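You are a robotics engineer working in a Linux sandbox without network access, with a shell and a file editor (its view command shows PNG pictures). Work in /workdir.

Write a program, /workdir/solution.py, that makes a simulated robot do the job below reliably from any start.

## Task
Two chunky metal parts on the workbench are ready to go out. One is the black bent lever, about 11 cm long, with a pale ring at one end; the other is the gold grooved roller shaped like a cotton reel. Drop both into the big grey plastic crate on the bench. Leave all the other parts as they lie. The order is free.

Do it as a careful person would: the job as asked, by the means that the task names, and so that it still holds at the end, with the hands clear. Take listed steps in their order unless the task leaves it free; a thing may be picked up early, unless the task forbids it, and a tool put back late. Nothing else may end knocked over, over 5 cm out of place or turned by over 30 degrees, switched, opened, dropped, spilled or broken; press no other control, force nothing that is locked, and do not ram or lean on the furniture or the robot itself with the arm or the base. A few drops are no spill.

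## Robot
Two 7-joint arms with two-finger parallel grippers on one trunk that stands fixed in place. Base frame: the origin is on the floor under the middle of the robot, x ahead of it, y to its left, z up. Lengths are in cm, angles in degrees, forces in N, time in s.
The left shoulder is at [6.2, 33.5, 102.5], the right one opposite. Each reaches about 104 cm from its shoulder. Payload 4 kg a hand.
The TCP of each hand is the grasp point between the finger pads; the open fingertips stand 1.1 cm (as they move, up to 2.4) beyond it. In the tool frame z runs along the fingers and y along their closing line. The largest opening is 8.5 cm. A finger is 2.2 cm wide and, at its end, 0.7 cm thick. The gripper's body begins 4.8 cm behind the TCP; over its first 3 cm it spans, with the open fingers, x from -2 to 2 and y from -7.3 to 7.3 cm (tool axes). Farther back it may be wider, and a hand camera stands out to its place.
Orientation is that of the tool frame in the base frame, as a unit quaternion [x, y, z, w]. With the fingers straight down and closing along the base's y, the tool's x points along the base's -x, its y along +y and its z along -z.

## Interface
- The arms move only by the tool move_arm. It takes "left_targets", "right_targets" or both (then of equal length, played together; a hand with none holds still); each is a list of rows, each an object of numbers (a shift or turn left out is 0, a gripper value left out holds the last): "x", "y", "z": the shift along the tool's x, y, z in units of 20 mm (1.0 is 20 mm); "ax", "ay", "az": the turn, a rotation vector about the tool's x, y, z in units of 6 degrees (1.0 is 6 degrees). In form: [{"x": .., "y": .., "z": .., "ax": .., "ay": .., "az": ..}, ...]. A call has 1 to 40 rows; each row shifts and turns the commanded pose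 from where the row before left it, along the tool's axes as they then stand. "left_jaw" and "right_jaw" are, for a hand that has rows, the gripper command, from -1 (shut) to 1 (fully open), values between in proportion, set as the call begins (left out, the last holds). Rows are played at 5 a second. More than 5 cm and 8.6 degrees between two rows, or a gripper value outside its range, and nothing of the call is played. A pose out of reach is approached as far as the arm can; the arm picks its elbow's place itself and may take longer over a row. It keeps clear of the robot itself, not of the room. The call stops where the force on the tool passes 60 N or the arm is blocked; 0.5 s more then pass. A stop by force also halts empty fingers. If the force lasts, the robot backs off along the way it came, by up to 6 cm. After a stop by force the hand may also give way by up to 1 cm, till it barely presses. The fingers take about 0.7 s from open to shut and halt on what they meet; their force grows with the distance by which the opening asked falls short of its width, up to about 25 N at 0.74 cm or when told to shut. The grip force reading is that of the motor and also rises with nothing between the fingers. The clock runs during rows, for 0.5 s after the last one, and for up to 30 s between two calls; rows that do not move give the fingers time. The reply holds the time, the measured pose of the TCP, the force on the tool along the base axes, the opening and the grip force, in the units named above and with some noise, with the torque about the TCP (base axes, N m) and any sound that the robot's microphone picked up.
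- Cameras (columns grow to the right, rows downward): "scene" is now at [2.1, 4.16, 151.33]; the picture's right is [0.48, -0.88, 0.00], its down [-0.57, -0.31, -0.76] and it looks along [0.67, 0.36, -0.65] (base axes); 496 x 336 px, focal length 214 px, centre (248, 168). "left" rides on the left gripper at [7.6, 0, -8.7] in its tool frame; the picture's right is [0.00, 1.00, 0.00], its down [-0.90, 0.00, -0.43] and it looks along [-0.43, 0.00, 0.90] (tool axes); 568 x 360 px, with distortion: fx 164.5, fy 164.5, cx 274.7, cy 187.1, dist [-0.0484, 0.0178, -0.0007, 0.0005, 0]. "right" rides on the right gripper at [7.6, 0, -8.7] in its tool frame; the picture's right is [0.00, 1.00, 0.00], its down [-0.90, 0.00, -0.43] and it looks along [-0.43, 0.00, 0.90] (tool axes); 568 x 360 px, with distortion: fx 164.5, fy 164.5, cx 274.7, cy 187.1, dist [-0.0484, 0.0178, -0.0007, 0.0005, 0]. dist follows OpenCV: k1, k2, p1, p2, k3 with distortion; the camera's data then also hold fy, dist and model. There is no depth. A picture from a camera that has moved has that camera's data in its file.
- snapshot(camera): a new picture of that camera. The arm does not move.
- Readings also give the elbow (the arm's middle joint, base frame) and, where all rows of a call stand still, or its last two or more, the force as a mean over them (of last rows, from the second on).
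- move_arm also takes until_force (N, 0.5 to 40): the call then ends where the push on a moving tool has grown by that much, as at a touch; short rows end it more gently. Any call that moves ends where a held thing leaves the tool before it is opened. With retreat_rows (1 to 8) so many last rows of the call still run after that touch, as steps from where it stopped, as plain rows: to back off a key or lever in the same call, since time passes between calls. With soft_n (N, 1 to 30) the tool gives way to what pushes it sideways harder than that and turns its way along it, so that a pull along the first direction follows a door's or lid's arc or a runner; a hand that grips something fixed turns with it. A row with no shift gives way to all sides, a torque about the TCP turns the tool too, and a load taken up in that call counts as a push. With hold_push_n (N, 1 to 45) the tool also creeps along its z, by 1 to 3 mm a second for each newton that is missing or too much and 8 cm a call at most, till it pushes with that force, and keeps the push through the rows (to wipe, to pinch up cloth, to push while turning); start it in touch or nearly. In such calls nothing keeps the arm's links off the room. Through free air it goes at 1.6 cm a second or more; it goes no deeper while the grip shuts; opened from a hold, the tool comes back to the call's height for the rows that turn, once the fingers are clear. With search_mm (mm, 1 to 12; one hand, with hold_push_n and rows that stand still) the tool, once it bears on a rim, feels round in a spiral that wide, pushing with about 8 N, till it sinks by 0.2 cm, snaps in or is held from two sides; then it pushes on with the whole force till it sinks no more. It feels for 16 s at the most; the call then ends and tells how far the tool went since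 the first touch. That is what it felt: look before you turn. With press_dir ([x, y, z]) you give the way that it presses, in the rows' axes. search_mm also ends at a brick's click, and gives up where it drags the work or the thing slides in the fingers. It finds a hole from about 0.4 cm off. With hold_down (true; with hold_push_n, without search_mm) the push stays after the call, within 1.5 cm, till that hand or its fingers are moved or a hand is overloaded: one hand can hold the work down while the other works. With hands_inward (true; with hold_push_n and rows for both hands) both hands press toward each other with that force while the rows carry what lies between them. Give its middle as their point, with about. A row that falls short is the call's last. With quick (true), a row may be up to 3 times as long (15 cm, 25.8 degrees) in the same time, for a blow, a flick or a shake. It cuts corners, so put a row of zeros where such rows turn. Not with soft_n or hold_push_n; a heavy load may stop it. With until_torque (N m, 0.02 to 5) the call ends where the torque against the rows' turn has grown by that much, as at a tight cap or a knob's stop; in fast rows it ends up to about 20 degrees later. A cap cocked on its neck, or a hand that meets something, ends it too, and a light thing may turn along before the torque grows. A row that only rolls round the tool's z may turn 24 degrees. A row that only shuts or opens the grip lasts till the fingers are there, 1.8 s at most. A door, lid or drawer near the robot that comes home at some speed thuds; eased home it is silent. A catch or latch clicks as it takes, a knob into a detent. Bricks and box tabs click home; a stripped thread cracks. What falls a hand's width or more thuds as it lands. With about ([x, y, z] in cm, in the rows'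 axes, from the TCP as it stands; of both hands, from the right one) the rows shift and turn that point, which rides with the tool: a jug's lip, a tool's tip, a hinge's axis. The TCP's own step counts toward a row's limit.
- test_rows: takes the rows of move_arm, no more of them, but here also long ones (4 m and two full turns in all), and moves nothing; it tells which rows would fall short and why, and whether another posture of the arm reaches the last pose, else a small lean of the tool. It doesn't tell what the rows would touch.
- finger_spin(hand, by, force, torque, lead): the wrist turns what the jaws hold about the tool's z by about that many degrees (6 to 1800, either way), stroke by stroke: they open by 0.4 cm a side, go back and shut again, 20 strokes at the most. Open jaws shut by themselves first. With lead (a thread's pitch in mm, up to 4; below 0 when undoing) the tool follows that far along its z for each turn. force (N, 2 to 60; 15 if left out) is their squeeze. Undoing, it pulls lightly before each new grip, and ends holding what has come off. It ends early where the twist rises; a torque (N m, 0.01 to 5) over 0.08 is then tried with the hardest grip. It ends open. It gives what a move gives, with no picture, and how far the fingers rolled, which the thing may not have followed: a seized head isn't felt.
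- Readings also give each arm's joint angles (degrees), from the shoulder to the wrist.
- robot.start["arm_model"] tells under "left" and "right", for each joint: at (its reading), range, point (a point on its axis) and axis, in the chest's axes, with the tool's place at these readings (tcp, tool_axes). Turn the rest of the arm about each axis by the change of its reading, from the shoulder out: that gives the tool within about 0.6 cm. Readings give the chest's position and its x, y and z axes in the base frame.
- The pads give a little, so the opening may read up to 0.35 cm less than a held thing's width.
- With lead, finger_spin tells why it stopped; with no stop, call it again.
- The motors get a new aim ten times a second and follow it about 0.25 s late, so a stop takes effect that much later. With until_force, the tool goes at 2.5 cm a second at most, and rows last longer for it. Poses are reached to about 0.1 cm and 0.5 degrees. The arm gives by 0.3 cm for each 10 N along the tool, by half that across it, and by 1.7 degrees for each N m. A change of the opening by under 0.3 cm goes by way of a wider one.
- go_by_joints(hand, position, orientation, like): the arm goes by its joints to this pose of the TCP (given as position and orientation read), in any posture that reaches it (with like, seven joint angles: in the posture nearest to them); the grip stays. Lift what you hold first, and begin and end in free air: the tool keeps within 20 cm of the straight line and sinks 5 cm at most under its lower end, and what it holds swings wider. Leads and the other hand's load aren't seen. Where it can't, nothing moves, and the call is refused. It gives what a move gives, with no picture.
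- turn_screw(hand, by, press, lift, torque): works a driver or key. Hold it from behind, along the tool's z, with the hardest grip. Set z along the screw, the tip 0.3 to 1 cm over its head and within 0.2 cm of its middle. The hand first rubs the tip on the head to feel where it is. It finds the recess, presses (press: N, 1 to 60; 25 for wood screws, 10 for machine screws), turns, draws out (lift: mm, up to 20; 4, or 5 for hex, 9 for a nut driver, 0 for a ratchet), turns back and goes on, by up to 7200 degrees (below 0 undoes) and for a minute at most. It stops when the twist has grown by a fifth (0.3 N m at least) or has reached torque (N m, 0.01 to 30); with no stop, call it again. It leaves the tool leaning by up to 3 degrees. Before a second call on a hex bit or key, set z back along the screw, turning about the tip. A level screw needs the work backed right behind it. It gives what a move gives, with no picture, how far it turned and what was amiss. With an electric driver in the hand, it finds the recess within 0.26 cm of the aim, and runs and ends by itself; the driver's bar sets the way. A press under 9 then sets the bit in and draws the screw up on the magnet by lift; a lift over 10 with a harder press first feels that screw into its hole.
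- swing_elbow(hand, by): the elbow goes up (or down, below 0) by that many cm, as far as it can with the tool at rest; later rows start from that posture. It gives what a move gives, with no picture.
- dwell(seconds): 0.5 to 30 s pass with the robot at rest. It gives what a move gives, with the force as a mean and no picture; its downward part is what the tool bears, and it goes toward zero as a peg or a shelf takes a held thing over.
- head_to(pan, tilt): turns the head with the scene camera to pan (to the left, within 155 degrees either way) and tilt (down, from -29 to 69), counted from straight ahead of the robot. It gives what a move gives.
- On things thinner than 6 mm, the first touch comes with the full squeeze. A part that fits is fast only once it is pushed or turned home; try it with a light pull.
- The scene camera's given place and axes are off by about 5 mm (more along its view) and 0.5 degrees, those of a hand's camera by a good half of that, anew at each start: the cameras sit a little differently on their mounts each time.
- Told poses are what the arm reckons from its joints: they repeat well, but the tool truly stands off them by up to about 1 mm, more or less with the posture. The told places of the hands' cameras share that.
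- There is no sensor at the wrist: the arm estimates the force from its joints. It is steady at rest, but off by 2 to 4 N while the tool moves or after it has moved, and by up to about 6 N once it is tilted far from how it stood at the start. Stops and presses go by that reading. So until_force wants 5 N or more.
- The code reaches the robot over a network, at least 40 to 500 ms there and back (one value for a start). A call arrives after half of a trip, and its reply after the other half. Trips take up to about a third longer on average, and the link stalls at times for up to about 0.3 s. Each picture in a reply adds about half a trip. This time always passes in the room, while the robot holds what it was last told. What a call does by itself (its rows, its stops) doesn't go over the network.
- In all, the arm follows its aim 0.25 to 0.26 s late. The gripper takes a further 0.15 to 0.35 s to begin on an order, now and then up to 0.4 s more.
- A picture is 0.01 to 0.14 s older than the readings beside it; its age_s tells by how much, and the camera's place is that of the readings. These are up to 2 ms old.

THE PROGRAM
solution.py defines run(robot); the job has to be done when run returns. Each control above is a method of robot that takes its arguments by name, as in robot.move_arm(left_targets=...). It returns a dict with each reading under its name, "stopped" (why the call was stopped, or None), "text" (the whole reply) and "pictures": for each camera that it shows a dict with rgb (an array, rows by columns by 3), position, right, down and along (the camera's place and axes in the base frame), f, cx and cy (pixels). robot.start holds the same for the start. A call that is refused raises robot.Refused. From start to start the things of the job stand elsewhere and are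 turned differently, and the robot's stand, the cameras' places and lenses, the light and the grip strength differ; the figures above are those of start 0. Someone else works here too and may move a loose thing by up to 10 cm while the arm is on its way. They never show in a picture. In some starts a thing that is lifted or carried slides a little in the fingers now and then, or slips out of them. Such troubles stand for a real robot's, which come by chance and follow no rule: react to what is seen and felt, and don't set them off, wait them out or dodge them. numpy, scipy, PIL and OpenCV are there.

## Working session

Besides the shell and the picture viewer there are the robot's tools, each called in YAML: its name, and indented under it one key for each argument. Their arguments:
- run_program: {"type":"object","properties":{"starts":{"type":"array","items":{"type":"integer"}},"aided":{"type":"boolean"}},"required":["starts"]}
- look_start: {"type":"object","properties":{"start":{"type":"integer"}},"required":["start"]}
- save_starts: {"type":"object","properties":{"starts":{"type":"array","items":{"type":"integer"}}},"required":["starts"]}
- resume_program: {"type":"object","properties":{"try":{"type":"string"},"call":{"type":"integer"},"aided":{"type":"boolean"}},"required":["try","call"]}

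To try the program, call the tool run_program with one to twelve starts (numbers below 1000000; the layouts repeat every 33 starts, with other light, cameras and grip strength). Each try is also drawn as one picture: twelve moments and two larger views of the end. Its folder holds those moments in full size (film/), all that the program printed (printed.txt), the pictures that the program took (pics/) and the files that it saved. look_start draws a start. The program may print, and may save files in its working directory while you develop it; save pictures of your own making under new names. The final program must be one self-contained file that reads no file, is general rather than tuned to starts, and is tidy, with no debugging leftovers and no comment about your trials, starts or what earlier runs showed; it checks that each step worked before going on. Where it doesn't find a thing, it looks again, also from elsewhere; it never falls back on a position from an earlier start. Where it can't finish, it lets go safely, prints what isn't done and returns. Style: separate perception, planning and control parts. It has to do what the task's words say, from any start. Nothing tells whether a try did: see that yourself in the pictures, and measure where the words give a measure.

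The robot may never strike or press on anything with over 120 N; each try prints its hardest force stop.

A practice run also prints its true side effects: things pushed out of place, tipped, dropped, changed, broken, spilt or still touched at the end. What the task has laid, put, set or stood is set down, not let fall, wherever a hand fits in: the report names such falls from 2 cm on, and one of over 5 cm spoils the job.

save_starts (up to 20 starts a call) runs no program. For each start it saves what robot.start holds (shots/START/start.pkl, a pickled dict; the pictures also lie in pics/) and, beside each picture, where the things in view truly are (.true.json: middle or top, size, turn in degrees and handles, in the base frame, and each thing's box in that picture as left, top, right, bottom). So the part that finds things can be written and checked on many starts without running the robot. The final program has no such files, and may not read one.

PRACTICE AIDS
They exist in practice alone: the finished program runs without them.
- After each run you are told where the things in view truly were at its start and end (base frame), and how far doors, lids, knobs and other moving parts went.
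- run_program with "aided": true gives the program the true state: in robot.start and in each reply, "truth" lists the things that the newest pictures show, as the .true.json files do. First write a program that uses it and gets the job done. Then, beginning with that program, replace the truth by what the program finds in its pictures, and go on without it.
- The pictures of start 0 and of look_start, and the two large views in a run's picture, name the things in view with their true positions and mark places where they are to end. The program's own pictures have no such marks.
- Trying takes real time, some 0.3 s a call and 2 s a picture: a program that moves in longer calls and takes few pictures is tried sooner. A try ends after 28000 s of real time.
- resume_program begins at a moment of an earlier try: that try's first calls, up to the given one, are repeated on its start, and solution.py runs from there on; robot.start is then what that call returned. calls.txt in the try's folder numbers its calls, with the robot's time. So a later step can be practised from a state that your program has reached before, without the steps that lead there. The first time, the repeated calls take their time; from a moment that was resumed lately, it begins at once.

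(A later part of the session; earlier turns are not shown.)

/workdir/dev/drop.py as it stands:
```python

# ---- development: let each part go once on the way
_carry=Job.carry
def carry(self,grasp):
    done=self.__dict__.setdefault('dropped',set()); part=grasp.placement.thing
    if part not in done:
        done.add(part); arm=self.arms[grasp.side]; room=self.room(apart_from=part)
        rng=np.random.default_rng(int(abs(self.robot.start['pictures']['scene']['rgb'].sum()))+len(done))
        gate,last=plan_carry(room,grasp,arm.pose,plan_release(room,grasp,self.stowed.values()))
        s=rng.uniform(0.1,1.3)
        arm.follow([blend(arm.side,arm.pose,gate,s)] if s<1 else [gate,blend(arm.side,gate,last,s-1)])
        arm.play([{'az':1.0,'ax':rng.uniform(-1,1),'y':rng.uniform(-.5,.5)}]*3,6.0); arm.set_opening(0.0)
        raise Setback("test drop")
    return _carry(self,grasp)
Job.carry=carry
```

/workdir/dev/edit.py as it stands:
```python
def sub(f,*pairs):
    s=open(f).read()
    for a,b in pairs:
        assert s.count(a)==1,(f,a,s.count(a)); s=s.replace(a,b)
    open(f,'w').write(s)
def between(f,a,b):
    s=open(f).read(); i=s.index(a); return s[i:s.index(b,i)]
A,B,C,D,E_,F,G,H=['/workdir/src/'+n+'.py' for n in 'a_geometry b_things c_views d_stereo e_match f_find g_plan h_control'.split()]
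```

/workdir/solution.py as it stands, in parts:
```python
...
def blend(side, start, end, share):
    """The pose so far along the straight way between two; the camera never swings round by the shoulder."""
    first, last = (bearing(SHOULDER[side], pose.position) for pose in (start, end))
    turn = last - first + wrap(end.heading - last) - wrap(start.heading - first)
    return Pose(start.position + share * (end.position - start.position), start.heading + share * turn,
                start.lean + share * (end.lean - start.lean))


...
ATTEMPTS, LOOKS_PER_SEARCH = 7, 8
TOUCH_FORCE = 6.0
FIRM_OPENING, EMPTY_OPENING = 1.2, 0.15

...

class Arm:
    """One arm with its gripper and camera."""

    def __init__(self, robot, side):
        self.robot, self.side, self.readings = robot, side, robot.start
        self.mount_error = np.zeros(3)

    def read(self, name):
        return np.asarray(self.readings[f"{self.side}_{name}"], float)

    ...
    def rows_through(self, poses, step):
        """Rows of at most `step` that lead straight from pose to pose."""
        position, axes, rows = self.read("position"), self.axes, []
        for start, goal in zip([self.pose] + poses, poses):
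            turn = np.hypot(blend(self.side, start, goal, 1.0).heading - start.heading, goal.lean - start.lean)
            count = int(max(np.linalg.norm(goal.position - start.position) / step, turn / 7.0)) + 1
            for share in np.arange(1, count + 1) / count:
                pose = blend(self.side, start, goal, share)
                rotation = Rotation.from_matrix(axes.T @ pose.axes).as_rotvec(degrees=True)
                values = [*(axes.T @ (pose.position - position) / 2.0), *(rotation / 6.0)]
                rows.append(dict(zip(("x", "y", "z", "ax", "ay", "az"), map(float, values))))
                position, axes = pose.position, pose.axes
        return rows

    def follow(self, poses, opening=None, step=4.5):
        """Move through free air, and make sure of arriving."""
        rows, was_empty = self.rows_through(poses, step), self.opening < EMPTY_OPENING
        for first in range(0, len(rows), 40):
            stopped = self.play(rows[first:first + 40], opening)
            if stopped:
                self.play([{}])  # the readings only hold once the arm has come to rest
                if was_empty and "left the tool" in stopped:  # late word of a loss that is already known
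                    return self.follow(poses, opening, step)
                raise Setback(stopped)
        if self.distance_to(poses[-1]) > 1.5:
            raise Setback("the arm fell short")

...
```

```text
The gold roller: row 1 steps farther than a row can; nothing moved. Looking again.
The gold roller: row 1 steps farther than a row can; nothing moved. Looking again.
The gold roller: row 1 steps farther than a row can; nothing moved. Looking again.
The gold roller: row 1 steps farther than a row can; nothing moved. Looking again.
The gold roller: row 1 steps farther than a row can; nothing moved. Looking again.
The gold roller: row 1 steps farther than a row can; nothing moved. Looking again.
The gold roller: row 1 steps farther than a row can; nothing moved. Looking again.
The gold roller: row 1 steps farther than a row can; nothing moved. Looking again.
The gold roller: row 1 steps farther than a row can; nothing moved. Looking again.
The gold roller: row 1 steps farther than a row can; nothing moved. Looking again.
The gold roller: row 1 steps farther than a row can; nothing moved. Looking again.
The gold roller: row 1 steps farther than a row can; nothing moved. Looking again.
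The gold roller: row 1 steps farther than a row can; nothing moved. Looking again.
The gold roller: row 1 steps farther than a row can; nothing moved. Looking again.
The gold roller: row 1 steps farther than a row can; nothing moved. Looking again.
The gold roller: row 1 steps farther than a row can; nothing moved. Looking again.
The black lever: row 1 steps farther than a row can; nothing moved. Looking again.
The black lever: row 1 steps farther than a row can; nothing moved. Looking again.
The black lever: row 1 steps farther than a row can; nothing moved. Looking again.
The black lever: row 1 steps farther than a row can; nothing moved. Looking again.
The black lever: row 1 steps farther than a row can; nothing moved. Looking again.
The black lever: row 1 steps farther than a row can; nothing moved. Looking again.
The black lever: row 1 steps farther than a row can; nothing moved. Looking again.
The black lever: row 1 steps farther than a row can; nothing moved. Looking again.
Stopped: row 1 steps farther than a row can; nothing moved.
Not done: the black lever was not seen in the crate.
Not done: the gold roller was not seen in the crate.

start 4: the program ran to its end; ended at 559 s after 311 calls; force stops 0; side effects: spool on the floor; picture: runs/013_start4/film.png
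truly, at the start (base frame, cm): bell crank lever middle [82.1, -2.1, 91.1], turned -90.0 degrees; spares box top [59.0, 29.0, 90.4], turned -90.0 degrees; grooved roller middle [69.0, -15.5, 91.0], turned 112.0 degrees; grey tote middle [59.0, 29.0, 99.0], turned -90.0 degrees
truly, at the end (base frame, cm): bell crank lever middle [59.8, 36.4, 92.1], turned -150.0 degrees; grooved roller middle [26.0, -2.7, 1.0], turned 119.0 degrees; vice tommy bar middle [39.0, 75.0, 94.0], slid to 0.0 (shut -6.6, open 4.6); vice screw middle [39.3, 76.0, 94.0], turned to 0.0 degrees (shut -2700.0, open 4140.0); vice jaw middle [46.9, 76.0, 95.3], slid to 0.0 (shut -3.0, open 4.6)
truly, parts that move: vice tommy bar slides from -66 (shut) to 46 (open) mm: 0 at the start, 0 to 0 on the way, 0 at the end; vice screw turns from -2700 (shut) to 4140 (open) degrees: 0 at the start, 0 to 0 on the way, 0 at the end; vice jaw slides from -30 (shut) to 46 (open) mm: 0 at the start, 0 to 0 on the way, 0 at the end; blue coil spring end slides from 0 (shut) to 34 (open) mm: -0 at the start, -0 to -0 on the way, -0 at the end; gold coil spring end slides from 0 (shut) to 39 (open) mm: -0 at the start, -0 to -0 on the way, -0 at the end; press ram slides from 0 (shut) to 68 (open) mm: -0 at the start, -0 to -0 on the way, -0 at the end; press lever turns from 0 (shut) to 150 (open) degrees: -0 at the start, -0 to -0 on the way, -0 at the end
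The black lever: it slid in the fingers. Looking again.
The black lever: it slid in the fingers. Looking again.
The black lever: test drop. Looking again.
The gold roller: test drop. Looking again.
The black lever is in the crate.
Not done: the gold roller was not seen in the crate.

start 5: the program ran to its end; ended at 94 s after 86 calls; force stops 0; side effects: none; picture: runs/013_start5/film.png
truly, at the start (base frame, cm): bell crank lever middle [77.1, 2.9, 91.1], turned -90.0 degrees; spares box top [54.0, 34.0, 90.4], turned -90.0 degrees; grooved roller middle [93.0, -6.4, 91.0], turned 14.0 degrees; grey tote middle [54.0, 34.0, 99.0], turned -90.0 degrees; blue coil spring end middle [74.0, -32.5, 95.1], slid to -0.0 (shut 0.0, open 3.4); blue coil spring middle [74.0, -32.5, 91.7], turned -90.0 degrees
truly, at the end (base frame, cm): bell crank lever middle [70.7, -1.8, 91.3], turned 53.0 degrees; grooved roller middle [93.0, -6.4, 91.0], turned 14.0 degrees; spacer ring middle [72.2, 0.4, 90.3], turned -90.0 degrees; 22 mm lock nut middle [71.2, -2.8, 90.5], turned -17.0 degrees; 10 mm nylon spacer middle [76.4, -2.1, 90.5], turned -90.0 degrees; ribbed rubber bush middle [71.6, -5.5, 90.8], turned -76.0 degrees; nylon end cap middle [76.5, -4.5, 90.6], turned -90.0 degrees; gold coil spring end middle [86.1, 3.5, 95.9], slid to -0.0 (shut 0.0, open 3.9); square slide pad middle [80.3, -1.7, 90.4], turned -86.0 degrees; ribbed rubber bush middle [71.8, -7.7, 90.8], turned -43.0 degrees; black flanged bush middle [77.0, -6.7, 90.4], turned -90.0 degrees; scuffed nylon washer middle [80.1, -5.1, 90.1], turned -90.0 degrees; gold coil spring middle [86.1, 3.5, 92.0], turned -90.0 degrees; brown flanged bush middle [77.0, -8.4, 90.4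], turned -20.0 degrees; ribbed rubber bush middle [71.9, -10.0, 90.8], turned -90.0 degrees; lipped nylon washer middle [79.9, -8.0, 90.1], turned -90.0 degrees
truly, parts that move: blue coil spring end slides from 0 (shut) to 34 (open) mm: -0 at the start, -0 to -0 on the way, -0 at the end; vice tommy bar slides from -66 (shut) to 46 (open) mm: 0 at the start, 0 to 0 on the way, 0 at the end; vice screw turns from -2700 (shut) to 4140 (open) degrees: 0 at the start, 0 to 0 on the way, 0 at the end; vice jaw slides from -30 (shut) to 46 (open) mm: 0 at the start, 0 to 0 on the way, 0 at the end; tester power button slides from 0 (shut) to 3 (open) mm: -0 at the start, -0 to -0 on the way, -0 at the end; press ram slides from 0 (shut) to 68 (open) mm: -0 at the start, -0 to -0 on the way, -0 at the end; press lever turns from 0 (shut) to 150 (open) degrees: -0 at the start, -0 to -0 on the way, -0 at the end; gold coil spring end slides from 0 (shut) to 39 (open) mm: -0 at the start, -0 to -0 on the way, -0 at the end
ng again.
The black lever: row 1 steps farther than a row can; nothing moved. Looking again.
The black lever: row 1 steps farther than a row can; nothing moved. Looking again.
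The black lever: row 1 steps farther than a row can; nothing moved. Looking again.
The black lever: row 1 steps farther than a row can; nothing moved. Looking again.
The gold roller: row 1 steps farther than a row can; nothing moved. Looking again.
The gold roller: row 1 steps farther than a row can; nothing moved. Looking again.
The gold roller: row 1 steps farther than a row can; nothing moved. Looking again.
The gold roller: row 1 steps farther than a row can; nothing moved. Looking again.
The gold roller: row 1 steps farther than a row can; nothing moved. Looking again.
The gold roller: row 1 steps farther than a row can; nothing moved. Looking again.
The gold roller: row 1 steps farther than a row can; nothing moved. Looking again.
The gold roller: row 1 steps farther than a row can; nothing moved. Looking again.
The gold roller: row 1 steps farther than a row can; nothing moved. Looking again.
The gold roller: row 1 steps farther than a row can; nothing moved. Looking again.
The gold roller: row 1 steps farther than a row can; nothing moved. Looking again.
The gold roller: row 1 steps farther than a row can; nothing moved. Looking again.
The gold roller: row 1 steps farther than a row can; nothing moved. Looking again.
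The gold roller: row 1 steps farther than a row can; nothing moved. Looking again.
The gold roller: row 1 steps farther than a row can; nothing moved. Looking again.
The gold roller: row 1 steps farther than a row can; nothing moved. Looking again.
The black lever: row 1 steps farther than a row can; nothing moved. Looking again.
The black lever: row 1 steps farther than a row can; nothing moved. Looking again.
The black lever: row 1 steps farther than a row can; nothing moved. Looking again.
The black lever: row 1 steps farther than a row can; nothing moved. Looking again.
The black lever: row 1 steps farther than a row can; nothing moved. Looking again.
The black lever: row 1 steps farther than a row can; nothing moved. Looking again.
The black lever: row 1 steps farther than a row can; nothing moved. Looking again.
The black lever: row 1 steps farther than a row can; nothing moved. Looking again.
Stopped: row 1 steps farther than a row can; nothing moved.
Not done: the black lever was not seen in the crate.
Not done: the gold roller was not seen in the crate.

start 6: the program ran to its end; ended at 313 s after 197 calls; force stops 0; side effects: none; picture: runs/013_start6/film.png
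truly, at the start (base frame, cm): bell crank lever middle [72.1, -7.1, 91.1], turned -90.0 degrees; spares box top [49.0, 24.0, 90.4], turned -90.0 degrees; grooved roller middle [63.2, -27.8, 91.0], turned 146.0 degrees; grey tote middle [49.0, 24.0, 99.0], turned -90.0 degrees; steel mounting plate middle [45.0, 51.0, 90.4], turned -90.0 degrees; press ram middle [74.9, 32.0, 112.5], slid to -0.0 (shut 0.0, open 6.8); vice jaw middle [36.9, 71.0, 95.3], slid to 0.0 (shut -3.0, open 4.6); vice tommy bar middle [29.0, 70.0, 94.0], slid to 0.0 (shut -6.6, open 4.6); vice screw middle [29.3, 71.0, 94.0], turned to 0.0 degrees (shut -2700.0, open 4140.0); wiping rag middle [60.7, 62.9, 90.1], its own corners [[52.5, 69.2, 90.1], [54.6, 55.0, 90.2], [68.8, 56.6, 90.6], [67.3, 70.8, 90.2]], 100% lying open
truly, at the end (base frame, cm): bell crank lever middle [49.0, 17.2, 91.7], turned 143.0 degrees; spares box top [49.0, 24.0, 90.4], turned -90.0 degrees; grooved roller middle [48.8, 28.7, 91.4], turned 170.0 degrees; vice jaw middle [36.9, 71.0, 95.3], slid to 0.0 (shut -3.0, open 4.6); vice tommy bar middle [29.0, 70.0, 94.0], slid to 0.0 (shut -6.6, open 4.6); vice screw middle [29.3, 71.0, 94.0], turned to 0.0 degrees (shut -2700.0, open 4140.0); steel mounting plate middle [45.0, 51.0, 90.4], turned -90.0 degrees
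truly, parts that move: press ram slides from 0 (shut) to 68 (open) mm: -0 at the start, -0 to -0 on the way, -0 at the end; vice jaw slides from -30 (shut) to 46 (open) mm: 0 at the start, 0 to 0 on the way, 0 at the end; vice tommy bar slides from -66 (shut) to 46 (open) mm: 0 at the start, 0 to 0 on the way, 0 at the end; vice screw turns from -2700 (shut) to 4140 (open) degrees: 0 at the start, 0 to 0 on the way, 0 at the end; press lever turns from 0 (shut) to 150 (open) degrees: -0 at the start, -0 to -0 on the way, -0 at the end; blue coil spring end slides from 0 (shut) to 34 (open) mm: -0 at the start, -0 to -0 on the way, -0 at the end; gold coil spring end slides from 0 (shut) to 39 (open) mm: -0 at the start, -0 to -0 on the way, -0 at the end; silver coil spring end slides from 0 (shut) to 36 (open) mm: -0 at the start, -0 to -0 on the way, -0 at the end
The black lever: test drop. Looking again.
The black lever: it is no longer where it was. Looking again.
The gold roller: test drop. Looking again.
The gold roller: it is no longer where it was. Looking again.
The black lever is in the crate.
The gold roller is in the crate.

start 7: the program ran to its end; ended at 100 s after 86 calls; force stops 0; side effects: none; picture: runs/013_start7/film.png
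truly, at the start (base frame, cm): bell crank lever middle [77.1, 2.9, 91.1], turned -90.0 degrees; spares box top [54.0, 34.0, 90.4], turned -90.0 degrees; grooved roller middle [72.3, 9.8, 91.0], turned -80.0 degrees; grey tote middle [54.0, 34.0, 99.0], turned -90.0 degrees; blue coil spring end middle [74.0, -32.5, 95.1], slid to -0.0 (shut 0.0, open 3.4); blue coil spring middle [74.0, -32.5, 91.7], turned -90.0 degrees
truly, at the end (base frame, cm): bell crank lever middle [56.2, 10.6, 91.1], turned -54.0 degrees; grooved roller middle [72.3, 9.8, 91.0], turned -80.0 degrees; spacer ring middle [72.1, 0.5, 90.3], turned -90.0 degrees; 22 mm lock nut middle [72.1, -2.0, 90.5], turned -12.0 degrees; ribbed rubber bush middle [71.9, -5.1, 90.8], turned -70.0 degrees; 10 mm nylon spacer middle [76.4, -2.1, 90.5], turned -90.0 degrees; ribbed rubber bush middle [71.8, -7.7, 90.8], turned -43.0 degrees; gold coil spring end middle [86.1, 3.5, 95.9], slid to -0.0 (shut 0.0, open 3.9); nylon end cap middle [76.5, -4.5, 90.6], turned -90.0 degrees; ribbed rubber bush middle [71.9, -10.0, 90.8], turned -90.0 degrees; square slide pad middle [80.3, -1.7, 90.4], turned -86.0 degrees; scuffed nylon washer middle [80.1, -5.1, 90.1], turned -90.0 degrees; gold coil spring middle [86.1, 3.5, 92.0], turned -90.0 degrees; lipped nylon washer middle [79.9, -8.0, 90.1], turned -90.0 degrees; big ball stud middle [80.1, -10.0, 90.7], turned -87.0 degrees; small ball stud middle [80.5, -11.2, 90.5], turned -78.0 degrees
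truly, parts that move: blue coil spring end slides from 0 (shut) to 34 (open) mm: -0 at the start, -0 to -0 on the way, -0 at the end; vice tommy bar slides from -66 (shut) to 46 (open) mm: 0 at the start, 0 to 0 on the way, 0 at the end; vice screw turns from -2700 (shut) to 4140 (open) degrees: 0 at the start, 0 to 0 on the way, 0 at the end; vice jaw slides from -30 (shut) to 46 (open) mm: 0 at the start, 0 to 0 on the way, 0 at the end; press ram slides from 0 (shut) to 68 (open) mm: -0 at the start, -0 to -0 on the way, -0 at the end; press lever turns from 0 (shut) to 150 (open) degrees: -0 at the start, -0 to -0 on the way, -0 at the end; gold coil spring end slides from 0 (shut) to 39 (open) mm: -0 at the start, -0 to -0 on the way, -0 at the end
ng again.
The black lever: row 1 steps farther than a row can; nothing moved. Looking again.
The black lever: row 1 steps farther than a row can; nothing moved. Looking again.
The black lever: row 1 steps farther than a row can; nothing moved. Looking again.
The black lever: row 1 steps farther than a row can; nothing moved. Looking again.
The gold roller: row 1 steps farther than a row can; nothing moved. Looking again.
The gold roller: row 1 steps farther than a row can; nothing moved. Looking again.
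The gold roller: row 1 steps farther than a row can; nothing moved. Looking again.
The gold roller: row 1 steps farther than a row can; nothing moved. Looking again.
The gold roller: row 1 steps farther than a row can; nothing moved. Looking again.
The gold roller: row 1 steps farther than a row can; nothing moved. Looking again.
The gold roller: row 1 steps farther than a row can; nothing moved. Looking again.
The gold roller: row 1 steps farther than a row can; nothing moved. Looking again.
The gold roller: row 1 steps farther than a row can; nothing moved. Looking again.
The gold roller: row 1 steps farther than a row can; nothing moved. Looking again.
The gold roller: row 1 steps farther than a row can; nothing moved. Looking again.
The gold roller: row 1 steps farther than a row can; nothing moved. Looking again.
The gold roller: row 1 steps farther than a row can; nothing moved. Looking again.
The gold roller: row 1 steps farther than a row can; nothing moved. Looking again.
The gold roller: row 1 steps farther than a row can; nothing moved. Looking again.
The gold roller: row 1 steps farther than a row can; nothing moved. Looking again.
The black lever: row 1 steps farther than a row can; nothing moved. Looking again.
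The black lever: row 1 steps farther than a row can; nothing moved. Looking again.
The black lever: row 1 steps farther than a row can; nothing moved. Looking again.
The black lever: row 1 steps farther than a row can; nothing moved. Looking again.
The black lever: row 1 steps farther than a row can; nothing moved. Looking again.
The black lever: row 1 steps farther than a row can; nothing moved. Looking again.
The black lever: row 1 steps farther than a row can; nothing moved. Looking again.
The black lever: row 1 steps farther than a row can; nothing moved. Looking again.
Stopped: row 1 steps farther than a row can; nothing moved.
Not done: the black lever was not seen in the crate.
Not done: the gold roller was not seen in the crate.

start 8: the program ran to its end; ended at 113 s after 106 calls; force stops 0; side effects: none; picture: runs/013_start8/film.png
truly, at the start (base frame, cm): bell crank lever middle [53.0, -63.1, 91.1], turned -135.0 degrees; spares box top [58.7, -24.7, 90.4], turned -135.0 degrees; grooved roller middle [53.2, -88.9, 91.0], turned -5.0 degrees
truly, at the end (base frame, cm): bell crank lever middle [46.0, -61.8, 91.3], turned 123.0 degrees; spares box top [58.7, -24.7, 90.4], turned -135.0 degrees; grooved roller middle [53.2, -88.9, 91.0], turned -5.0 degrees; 22 mm lock nut middle [46.1, -63.2, 90.5], turned -56.0 degrees; ribbed rubber bush middle [43.7, -65.0, 90.8], turned -115.0 degrees; 10 mm nylon spacer middle [49.0, -66.1, 90.5], turned -135.0 degrees; nylon end cap middle [47.4, -67.9, 90.6], turned -135.0 degrees; ribbed rubber bush middle [41.8, -66.8, 90.8], turned -88.0 degrees; square slide pad middle [52.0, -68.6, 90.4], turned -131.0 degrees; black flanged bush middle [46.2, -69.8, 90.4], turned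 -135.0 degrees; ribbed rubber bush middle [40.3, -68.5, 90.8], turned -135.0 degrees; brown flanged bush middle [45.0, -71.0, 90.4], turned -65.0 degrees; scuffed nylon washer middle [49.5, -70.8, 90.1], turned -135.0 degrees; gold coil spring end middle [59.8, -69.1, 95.9], slid to -0.0 (shut 0.0, open 3.9); lipped nylon washer middle [47.3, -72.8, 90.1], turned -135.0 degrees; star washer middle [40.2, -71.6, 90.0], turned -135.0 degrees
truly, parts that move: blue coil spring end slides from 0 (shut) to 34 (open) mm: -0 at the start, -0 to -0 on the way, -0 at the end; gold coil spring end slides from 0 (shut) to 39 (open) mm: -0 at the start, -0 to -0 on the way, -0 at the end; gauge lifting lever turns from 0 (shut) to 42 (open) degrees: -0 at the start, -0 to -0 on the way, -0 at the end; gauge power button slides from 0 (shut) to 3 (open) mm: -0 at the start, -0 to -0 on the way, -0 at the end; tester platen slides from 0 (shut) to 56 (open) mm: 0 at the start, 0 to 0 on the way, 0 at the end; press lever turns from 0 (shut) to 150 (open) degrees: -0 at the start, -0 to -0 on the way, -0 at the end
ng again.
The black lever: row 1 steps farther than a row can; nothing moved. Looking again.
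The black lever: row 1 steps farther than a row can; nothing moved. Looking again.
The black lever: row 1 steps farther than a row can; nothing moved. Looking again.
The black lever: row 1 steps farther than a row can; nothing moved. Looking again.
The gold roller: row 1 steps farther than a row can; nothing moved. Looking again.
The gold roller: row 1 steps farther than a row can; nothing moved. Looking again.
The gold roller: row 1 steps farther than a row can; nothing moved. Looking again.
The gold roller: row 1 steps farther than a row can; nothing moved. Looking again.
The gold roller: row 1 steps farther than a row can; nothing moved. Looking again.
The gold roller: row 1 steps farther than a row can; nothing moved. Looking again.
The gold roller: row 1 steps farther than a row can; nothing moved. Looking again.
The gold roller: row 1 steps farther than a row can; nothing moved. Looking again.
The gold roller: row 1 steps farther than a row can; nothing moved. Looking again.
The gold roller: row 1 steps farther than a row can; nothing moved. Looking again.
The gold roller: row 1 steps farther than a row can; nothing moved. Looking again.
The gold roller: row 1 steps farther than a row can; nothing moved. Looking again.
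The gold roller: row 1 steps farther than a row can; nothing moved. Looking again.
The gold roller: row 1 steps farther than a row can; nothing moved. Looking again.
The gold roller: row 1 steps farther than a row can; nothing moved. Looking again.
The gold roller: row 1 steps farther than a row can; nothing moved. Looking again.
The black lever: row 1 steps farther than a row can; nothing moved. Looking again.
The black lever: row 1 steps farther than a row can; nothing moved. Looking again.
The black lever: row 1 steps farther than a row can; nothing moved. Looking again.
The black lever: row 1 steps farther than a row can; nothing moved. Looking again.
The black lever: row 1 steps farther than a row can; nothing moved. Looking again.
The black lever: row 1 steps farther than a row can; nothing moved. Looking again.
The black lever: row 1 steps farther than a row can; nothing moved. Looking again.
The black lever: row 1 steps farther than a row can; nothing moved. Looking again.
Stopped: row 1 steps farther than a row can; nothing moved.
Not done: the black lever was not seen in the crate.
Not done: the gold roller was not seen in the crate.

start 9: the program ran to its end; ended at 216 s after 146 calls; force stops 0; side effects: none; picture: runs/013_start9/film.png
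truly, at the start (base frame, cm): bell crank lever middle [72.1, -2.1, 91.1], turned -90.0 degrees; spares box top [46.5, 26.2, 90.4], turned 88.0 degrees; grooved roller middle [64.9, -25.5, 91.0], turned 9.0 degrees; grey tote middle [46.5, 26.2, 99.0], turned 88.0 degrees
truly, at the end (base frame, cm): bell crank lever middle [50.8, 36.9, 91.5], turned 144.0 degrees; spares box top [46.5, 26.2, 90.4], turned 88.0 degrees; grooved roller middle [49.3, 25.4, 91.4], turned -10.0 degrees; vice jaw middle [36.9, 76.0, 95.3], slid to 0.0 (shut -3.0, open 4.6); vice tommy bar middle [29.0, 75.0, 94.0], slid to 0.0 (shut -6.6, open 4.6); vice screw middle [29.3, 76.0, 94.0], turned to 0.0 degrees (shut -2700.0, open 4140.0); steel mounting plate middle [45.0, 56.0, 90.4], turned -90.0 degrees
truly, parts that move: vice jaw slides from -30 (shut) to 46 (open) mm: 0 at the start, 0 to 0 on the way, 0 at the end; vice tommy bar slides from -66 (shut) to 46 (open) mm: 0 at the start, 0 to 0 on the way, 0 at the end; vice screw turns from -2700 (shut) to 4140 (open) degrees: 0 at the start, 0 to 0 on the way, 0 at the end; press lever turns from 0 (shut) to 150 (open) degrees: -0 at the start, -0 to -0 on the way, -0 at the end; press ram slides from 0 (shut) to 68 (open) mm: -0 at the start, -0 to -0 on the way, -0 at the end; blue coil spring end slides from 0 (shut) to 34 (open) mm: -0 at the start, -0 to -0 on the way, -0 at the end; gold coil spring end slides from 0 (shut) to 39 (open) mm: -0 at the start, -0 to -0 on the way, -0 at the end; silver coil spring end slides from 0 (shut) to 36 (open) mm: -0 at the start, -0 to -0 on the way, -0 at the end
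The black lever: test drop. Looking again.
The gold roller: test drop. Looking again.
The black lever is in the crate.
The gold roller is in the crate.

start 11: the program ran to its end; ended at 81 s after 86 calls; force stops 0; side effects: shim lipped was pushed out of place; ball stud big was pushed out of place; ball stud small was pushed out of place; picture: runs/013_start11/film.png
truly, at the start (base frame, cm): bell crank lever middle [82.1, -7.1, 91.1], turned -90.0 degrees; spares box top [59.0, 24.0, 90.4], turned -90.0 degrees; grooved roller middle [91.1, 5.8, 91.0], turned -39.0 degrees; grey tote middle [59.0, 24.0, 99.0], turned -90.0 degrees
truly, at the end (base frame, cm): bell crank lever middle [86.4, -15.7, 91.7], turned -161.0 degrees; spares box top [59.0, 24.0, 90.4], turned -90.0 degrees; grooved roller middle [91.1, 5.8, 91.0], turned -39.0 degrees; 22 mm lock nut middle [73.3, -9.5, 90.5], turned -98.0 degrees; spacer ring middle [77.2, -9.3, 90.3], turned -94.0 degrees; ribbed rubber bush middle [76.9, -15.1, 90.8], turned -70.0 degrees; 10 mm nylon spacer middle [81.4, -12.1, 90.5], turned -90.0 degrees; gold coil spring end middle [91.1, -6.5, 95.9], slid to -0.0 (shut 0.0, open 3.9); ribbed rubber bush middle [76.8, -17.7, 90.8], turned -43.0 degrees; grey tote middle [59.0, 24.0, 99.0], turned -90.0 degrees; silver bush housing middle [76.5, 18.5, 90.8], turned -78.0 degrees; square slide pad middle [85.3, -11.7, 90.4], turned -86.0 degrees; ribbed rubber bush middle [76.9, -20.0, 90.8], turned -90.0 degrees; black flanged bush middle [79.1, -19.0, 90.4], turned -177.0 degrees; gold coil spring middle [91.1, -6.5, 92.0], turned -90.0 degrees; scuffed nylon washer middle [84.5, -15.9, 90.1], turned -88.0 degrees
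truly, parts that move: vice tommy bar slides from -66 (shut) to 46 (open) mm: 0 at the start, 0 to 0 on the way, 0 at the end; vice screw turns from -2700 (shut) to 4140 (open) degrees: 0 at the start, 0 to 0 on the way, 0 at the end; vice jaw slides from -30 (shut) to 46 (open) mm: 0 at the start, 0 to 0 on the way, 0 at the end; press ram slides from 0 (shut) to 68 (open) mm: -0 at the start, -0 to -0 on the way, -0 at the end; blue coil spring end slides from 0 (shut) to 34 (open) mm: -0 at the start, -0 to -0 on the way, -0 at the end; gold coil spring end slides from 0 (shut) to 39 (open) mm: -0 at the start, -0 to -0 on the way, -0 at the end; silver coil spring end slides from 0 (shut) to 36 (open) mm: -0 at the start, -0 to -0 on the way, -0 at the end
ng again.
The black lever: row 1 steps farther than a row can; nothing moved. Looking again.
The black lever: row 1 steps farther than a row can; nothing moved. Looking again.
The black lever: row 1 steps farther than a row can; nothing moved. Looking again.
The black lever: row 1 steps farther than a row can; nothing moved. Looking again.
The gold roller: row 1 steps farther than a row can; nothing moved. Looking again.
The gold roller: row 1 steps farther than a row can; nothing moved. Looking again.
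The gold roller: row 1 steps farther than a row can; nothing moved. Looking again.
The gold roller: row 1 steps farther than a row can; nothing moved. Looking again.
The gold roller: row 1 steps farther than a row can; nothing moved. Looking again.
The gold roller: row 1 steps farther than a row can; nothing moved. Looking again.
The gold roller: row 1 steps farther than a row can; nothing moved. Looking again.
The gold roller: row 1 steps farther than a row can; nothing moved. Looking again.
The gold roller: row 1 steps farther than a row can; nothing moved. Looking again.
The gold roller: row 1 steps farther than a row can; nothing moved. Looking again.
The gold roller: row 1 steps farther than a row can; nothing moved. Looking again.
The gold roller: row 1 steps farther than a row can; nothing moved. Looking again.
The gold roller: row 1 steps farther than a row can; nothing moved. Looking again.
The gold roller: row 1 steps farther than a row can; nothing moved. Looking again.
The gold roller: row 1 steps farther than a row can; nothing moved. Looking again.
The gold roller: row 1 steps farther than a row can; nothing moved. Looking again.
The black lever: row 1 steps farther than a row can; nothing moved. Looking again.
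The black lever: row 1 steps farther than a row can; nothing moved. Looking again.
The black lever: row 1 steps farther than a row can; nothing moved. Looking again.
The black lever: row 1 steps farther than a row can; nothing moved. Looking again.
The black lever: row 1 steps farther than a row can; nothing moved. Looking again.
The black lever: row 1 steps farther than a row can; nothing moved. Looking again.
The black lever: row 1 steps farther than a row can; nothing moved. Looking again.
The black lever: row 1 steps farther than a row can; nothing moved. Looking again.
Stopped: row 1 steps farther than a row can; nothing moved.
Not done: the black lever was not seen in the crate.
Not done: the gold roller was not seen in the crate.

start 13: the program ran to its end; ended at 79 s after 86 calls; force stops 0; side effects: none; picture: runs/013_start13/film.png
truly, at the start (base frame, cm): bell crank lever middle [77.1, 2.9, 91.1], turned -90.0 degrees; spares box top [54.0, 34.0, 90.4], turned -90.0 degrees; grooved roller middle [91.0, -3.9, 91.0], turned -22.0 degrees; grey tote middle [54.0, 34.0, 99.0], turned -90.0 degrees
truly, at the end (base frame, cm): bell crank lever middle [64.0, 6.7, 91.1], turned 174.0 degrees; grooved roller middle [91.0, -3.9, 91.0], turned -22.0 degrees; spacer ring middle [72.1, 0.5, 90.3], turned -90.0 degrees; 22 mm lock nut middle [72.1, -2.0, 90.5], turned -12.0 degrees; ribbed rubber bush middle [71.9, -5.1, 90.8], turned -70.0 degrees; 10 mm nylon spacer middle [76.4, -2.1, 90.5], turned -90.0 degrees; gold coil spring end middle [86.1, 3.4, 95.9], slid to -0.0 (shut 0.0, open 3.9); nylon end cap middle [76.5, -4.5, 90.6], turned -90.0 degrees; ribbed rubber bush middle [71.8, -7.7, 90.8], turned -43.0 degrees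; square slide pad middle [80.3, -1.7, 90.4], turned -86.0 degrees; black flanged bush middle [77.0, -6.8, 90.4], turned -90.0 degrees; ribbed rubber bush middle [71.9, -10.0, 90.8], turned -90.0 degrees; scuffed nylon washer middle [80.1, -5.1, 90.1], turned -90.0 degrees; gold coil spring middle [86.1, 3.4, 92.0], turned -90.0 degrees; brown flanged bush middle [77.0, -8.4, 90.4], turned -20.0 degrees; lipped nylon washer middle [79.9, -8.1, 90.1], turned -90.0 degrees
truly, parts that move: vice tommy bar slides from -66 (shut) to 46 (open) mm: 0 at the start, 0 to 0 on the way, 0 at the end; vice screw turns from -2700 (shut) to 4140 (open) degrees: 0 at the start, 0 to 0 on the way, 0 at the end; vice jaw slides from -30 (shut) to 46 (open) mm: 0 at the start, 0 to 0 on the way, 0 at the end; press ram slides from 0 (shut) to 68 (open) mm: -0 at the start, -0 to -0 on the way, -0 at the end; press lever turns from 0 (shut) to 150 (open) degrees: -0 at the start, -0 to -0 on the way, -0 at the end; blue coil spring end slides from 0 (shut) to 34 (open) mm: -0 at the start, -0 to -0 on the way, -0 at the end; silver coil spring end slides from 0 (shut) to 36 (open) mm: -0 at the start, -0 to -0 on the way, -0 at the end; gold coil spring end slides from 0 (shut) to 39 (open) mm: -0 at the start, -0 to -0 on the way, -0 at the end
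ng again.
The black lever: row 1 steps farther than a row can; nothing moved. Looking again.
The black lever: row 1 steps farther than a row can; nothing moved. Looking again.
The black lever: row 1 steps farther than a row can; nothing moved. Looking again.
The black lever: row 1 steps farther than a row can; nothing moved. Looking again.
The gold roller: row 1 steps farther than a row can; nothing moved. Looking again.
The gold roller: row 1 steps farther than a row can; nothing moved. Looking again.
The gold roller: row 1 steps farther than a row can; nothing moved. Looking again.
The gold roller: row 1 steps farther than a row can; nothing moved. Looking again.
The gold roller: row 1 steps farther than a row can; nothing moved. Looking again.
The gold roller: row 1 steps farther than a row can; nothing moved. Looking again.
The gold roller: row 1 steps farther than a row can; nothing moved. Looking again.
The gold roller: row 1 steps farther than a row can; nothing moved. Looking again.
The gold roller: row 1 steps farther than a row can; nothing moved. Looking again.
The gold roller: row 1 steps farther than a row can; nothing moved. Looking again.
The gold roller: row 1 steps farther than a row can; nothing moved. Looking again.
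The gold roller: row 1 steps farther than a row can; nothing moved. Looking again.
The gold roller: row 1 steps farther than a row can; nothing moved. Looking again.
The gold roller: row 1 steps farther than a row can; nothing moved. Looking again.
The gold roller: row 1 steps farther than a row can; nothing moved. Looking again.
The gold roller: row 1 steps farther than a row can; nothing moved. Looking again.
The black lever: row 1 steps farther than a row can; nothing moved. Looking again.
The black lever: row 1 steps farther than a row can; nothing moved. Looking again.
The black lever: row 1 steps farther than a row can; nothing moved. Looking again.
The black lever: row 1 steps farther than a row can; nothing moved. Looking again.
The black lever: row 1 steps farther than a row can; nothing moved. Looking again.
The black lever: row 1 steps farther than a row can; nothing moved. Looking again.
The black lever: row 1 steps farther than a row can; nothing moved. Looking again.
The black lever: row 1 steps farther than a row can; nothing moved. Looking again.
Stopped: row 1 steps farther than a row can; nothing moved.
Not done: the black lever was not seen in the crate.
Not done: the gold roller was not seen in the crate.

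start 17: the program ran to its end; ended at 250 s after 146 calls; force stops 0; side effects: none; picture: runs/013_start17/film.png
truly, at the start (base frame, cm): bell crank lever middle [72.1, 2.9, 91.1], turned -90.0 degrees; spares box top [49.0, 34.0, 90.4], turned -90.0 degrees; grooved roller middle [66.5, 9.8, 91.0], turned -117.0 degrees; blue coil spring end middle [69.0, -32.5, 95.1], slid to -0.0 (shut 0.0, open 3.4); grey tote middle [49.0, 34.0, 99.0], turned -90.0 degrees; blue coil spring middle [69.0, -32.5, 91.7], turned -90.0 degrees
truly, at the end (base frame, cm): bell crank lever middle [50.7, 40.8, 91.5], turned 170.0 degrees; spares box top [49.0, 34.0, 90.4], turned -90.0 degrees; grooved roller middle [48.7, 28.6, 91.7], turned -31.0 degrees; vice jaw middle [36.9, 81.0, 95.3], slid to 0.0 (shut -3.0, open 4.6); vice tommy bar middle [29.0, 80.0, 94.0], slid to 0.0 (shut -6.6, open 4.6); vice screw middle [29.3, 81.0, 94.0], turned to 0.0 degrees (shut -2700.0, open 4140.0); steel mounting plate middle [45.0, 61.0, 90.4], turned -90.0 degrees
truly, parts that move: blue coil spring end slides from 0 (shut) to 34 (open) mm: -0 at the start, -0 to -0 on the way, -0 at the end; vice jaw slides from -30 (shut) to 46 (open) mm: 0 at the start, 0 to 0 on the way, 0 at the end; vice tommy bar slides from -66 (shut) to 46 (open) mm: 0 at the start, 0 to 0 on the way, 0 at the end; vice screw turns from -2700 (shut) to 4140 (open) degrees: 0 at the start, 0 to 0 on the way, 0 at the end; tester power button slides from 0 (shut) to 3 (open) mm: -0 at the start, -0 to -0 on the way, -0 at the end; tester reset button slides from 0 (shut) to 3 (open) mm: -0 at the start, -0 to -0 on the way, -0 at the end; press lever turns from 0 (shut) to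 150 (open) degrees: -0 at the start, -0 to -0 on the way, -0 at the end; press ram slides from 0 (shut) to 68 (open) mm: -0 at the start, -0 to -0 on the way, -0 at the end
The black lever: test drop. Looking again.
The gold roller: test drop. Looking again.
The black lever is in the crate.
The gold roller is in the crate.
```

```bash
cd /workdir; cat > /tmp/e3.py <<'E'
exec(open('dev/edit.py').read())
sub(H,(between(H,'''        position, axes, rows = self.read("position"), self.axes, []''','''    def follow('''),
'''        position, axes, rows = self.read("position"), self.axes, []
        for start, goal in zip([self.pose] + poses, poses):
            turn = np.hypot(blend(self.side, start, goal, 1.0).heading - start.heading, goal.lean - start.lean)
            count = int(max(np.linalg.norm(goal.position - start.position) / step, turn / 7.0)) + 1
            for share in np.arange(1, count + 1) / count:
                pose = blend(self.side, start, goal, share)
                rows += rows_to(pose, position, axes)
                position, axes = pose.position, pose.axes
        return rows

'''),
('''class Arm:
''','''def rows_to(pose, position, axes):
    """The row that takes the tool from `position` and `axes` to a nearby pose; several if it has far to turn."""
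    turn = Rotation.from_matrix(axes.T @ pose.axes).as_rotvec(degrees=True)
    count = int(np.linalg.norm(turn) / ROW_TURN_LIMIT) + 1
    shift = dict(zip(("x", "y", "z"), map(float, axes.T @ (pose.position - position) / ROW_SHIFT_UNIT)))
    twist = dict(zip(("ax", "ay", "az"), map(float, turn / count / ROW_TURN_UNIT)))
    return [{**shift, **twist}] + [twist] * (count - 1)


class Arm:
'''),
('''TOUCH_FORCE = 6.0
''','''ROW_SHIFT_UNIT, ROW_TURN_UNIT, ROW_TURN_LIMIT = 2.0, 6.0, 8.4
TOUCH_FORCE = 6.0
'''))
E
python /tmp/e3.py; cat src/*.py dev/drop.py dev/wrap.py > solution.py; python -c "import solution"
```

```text
(no output)
```

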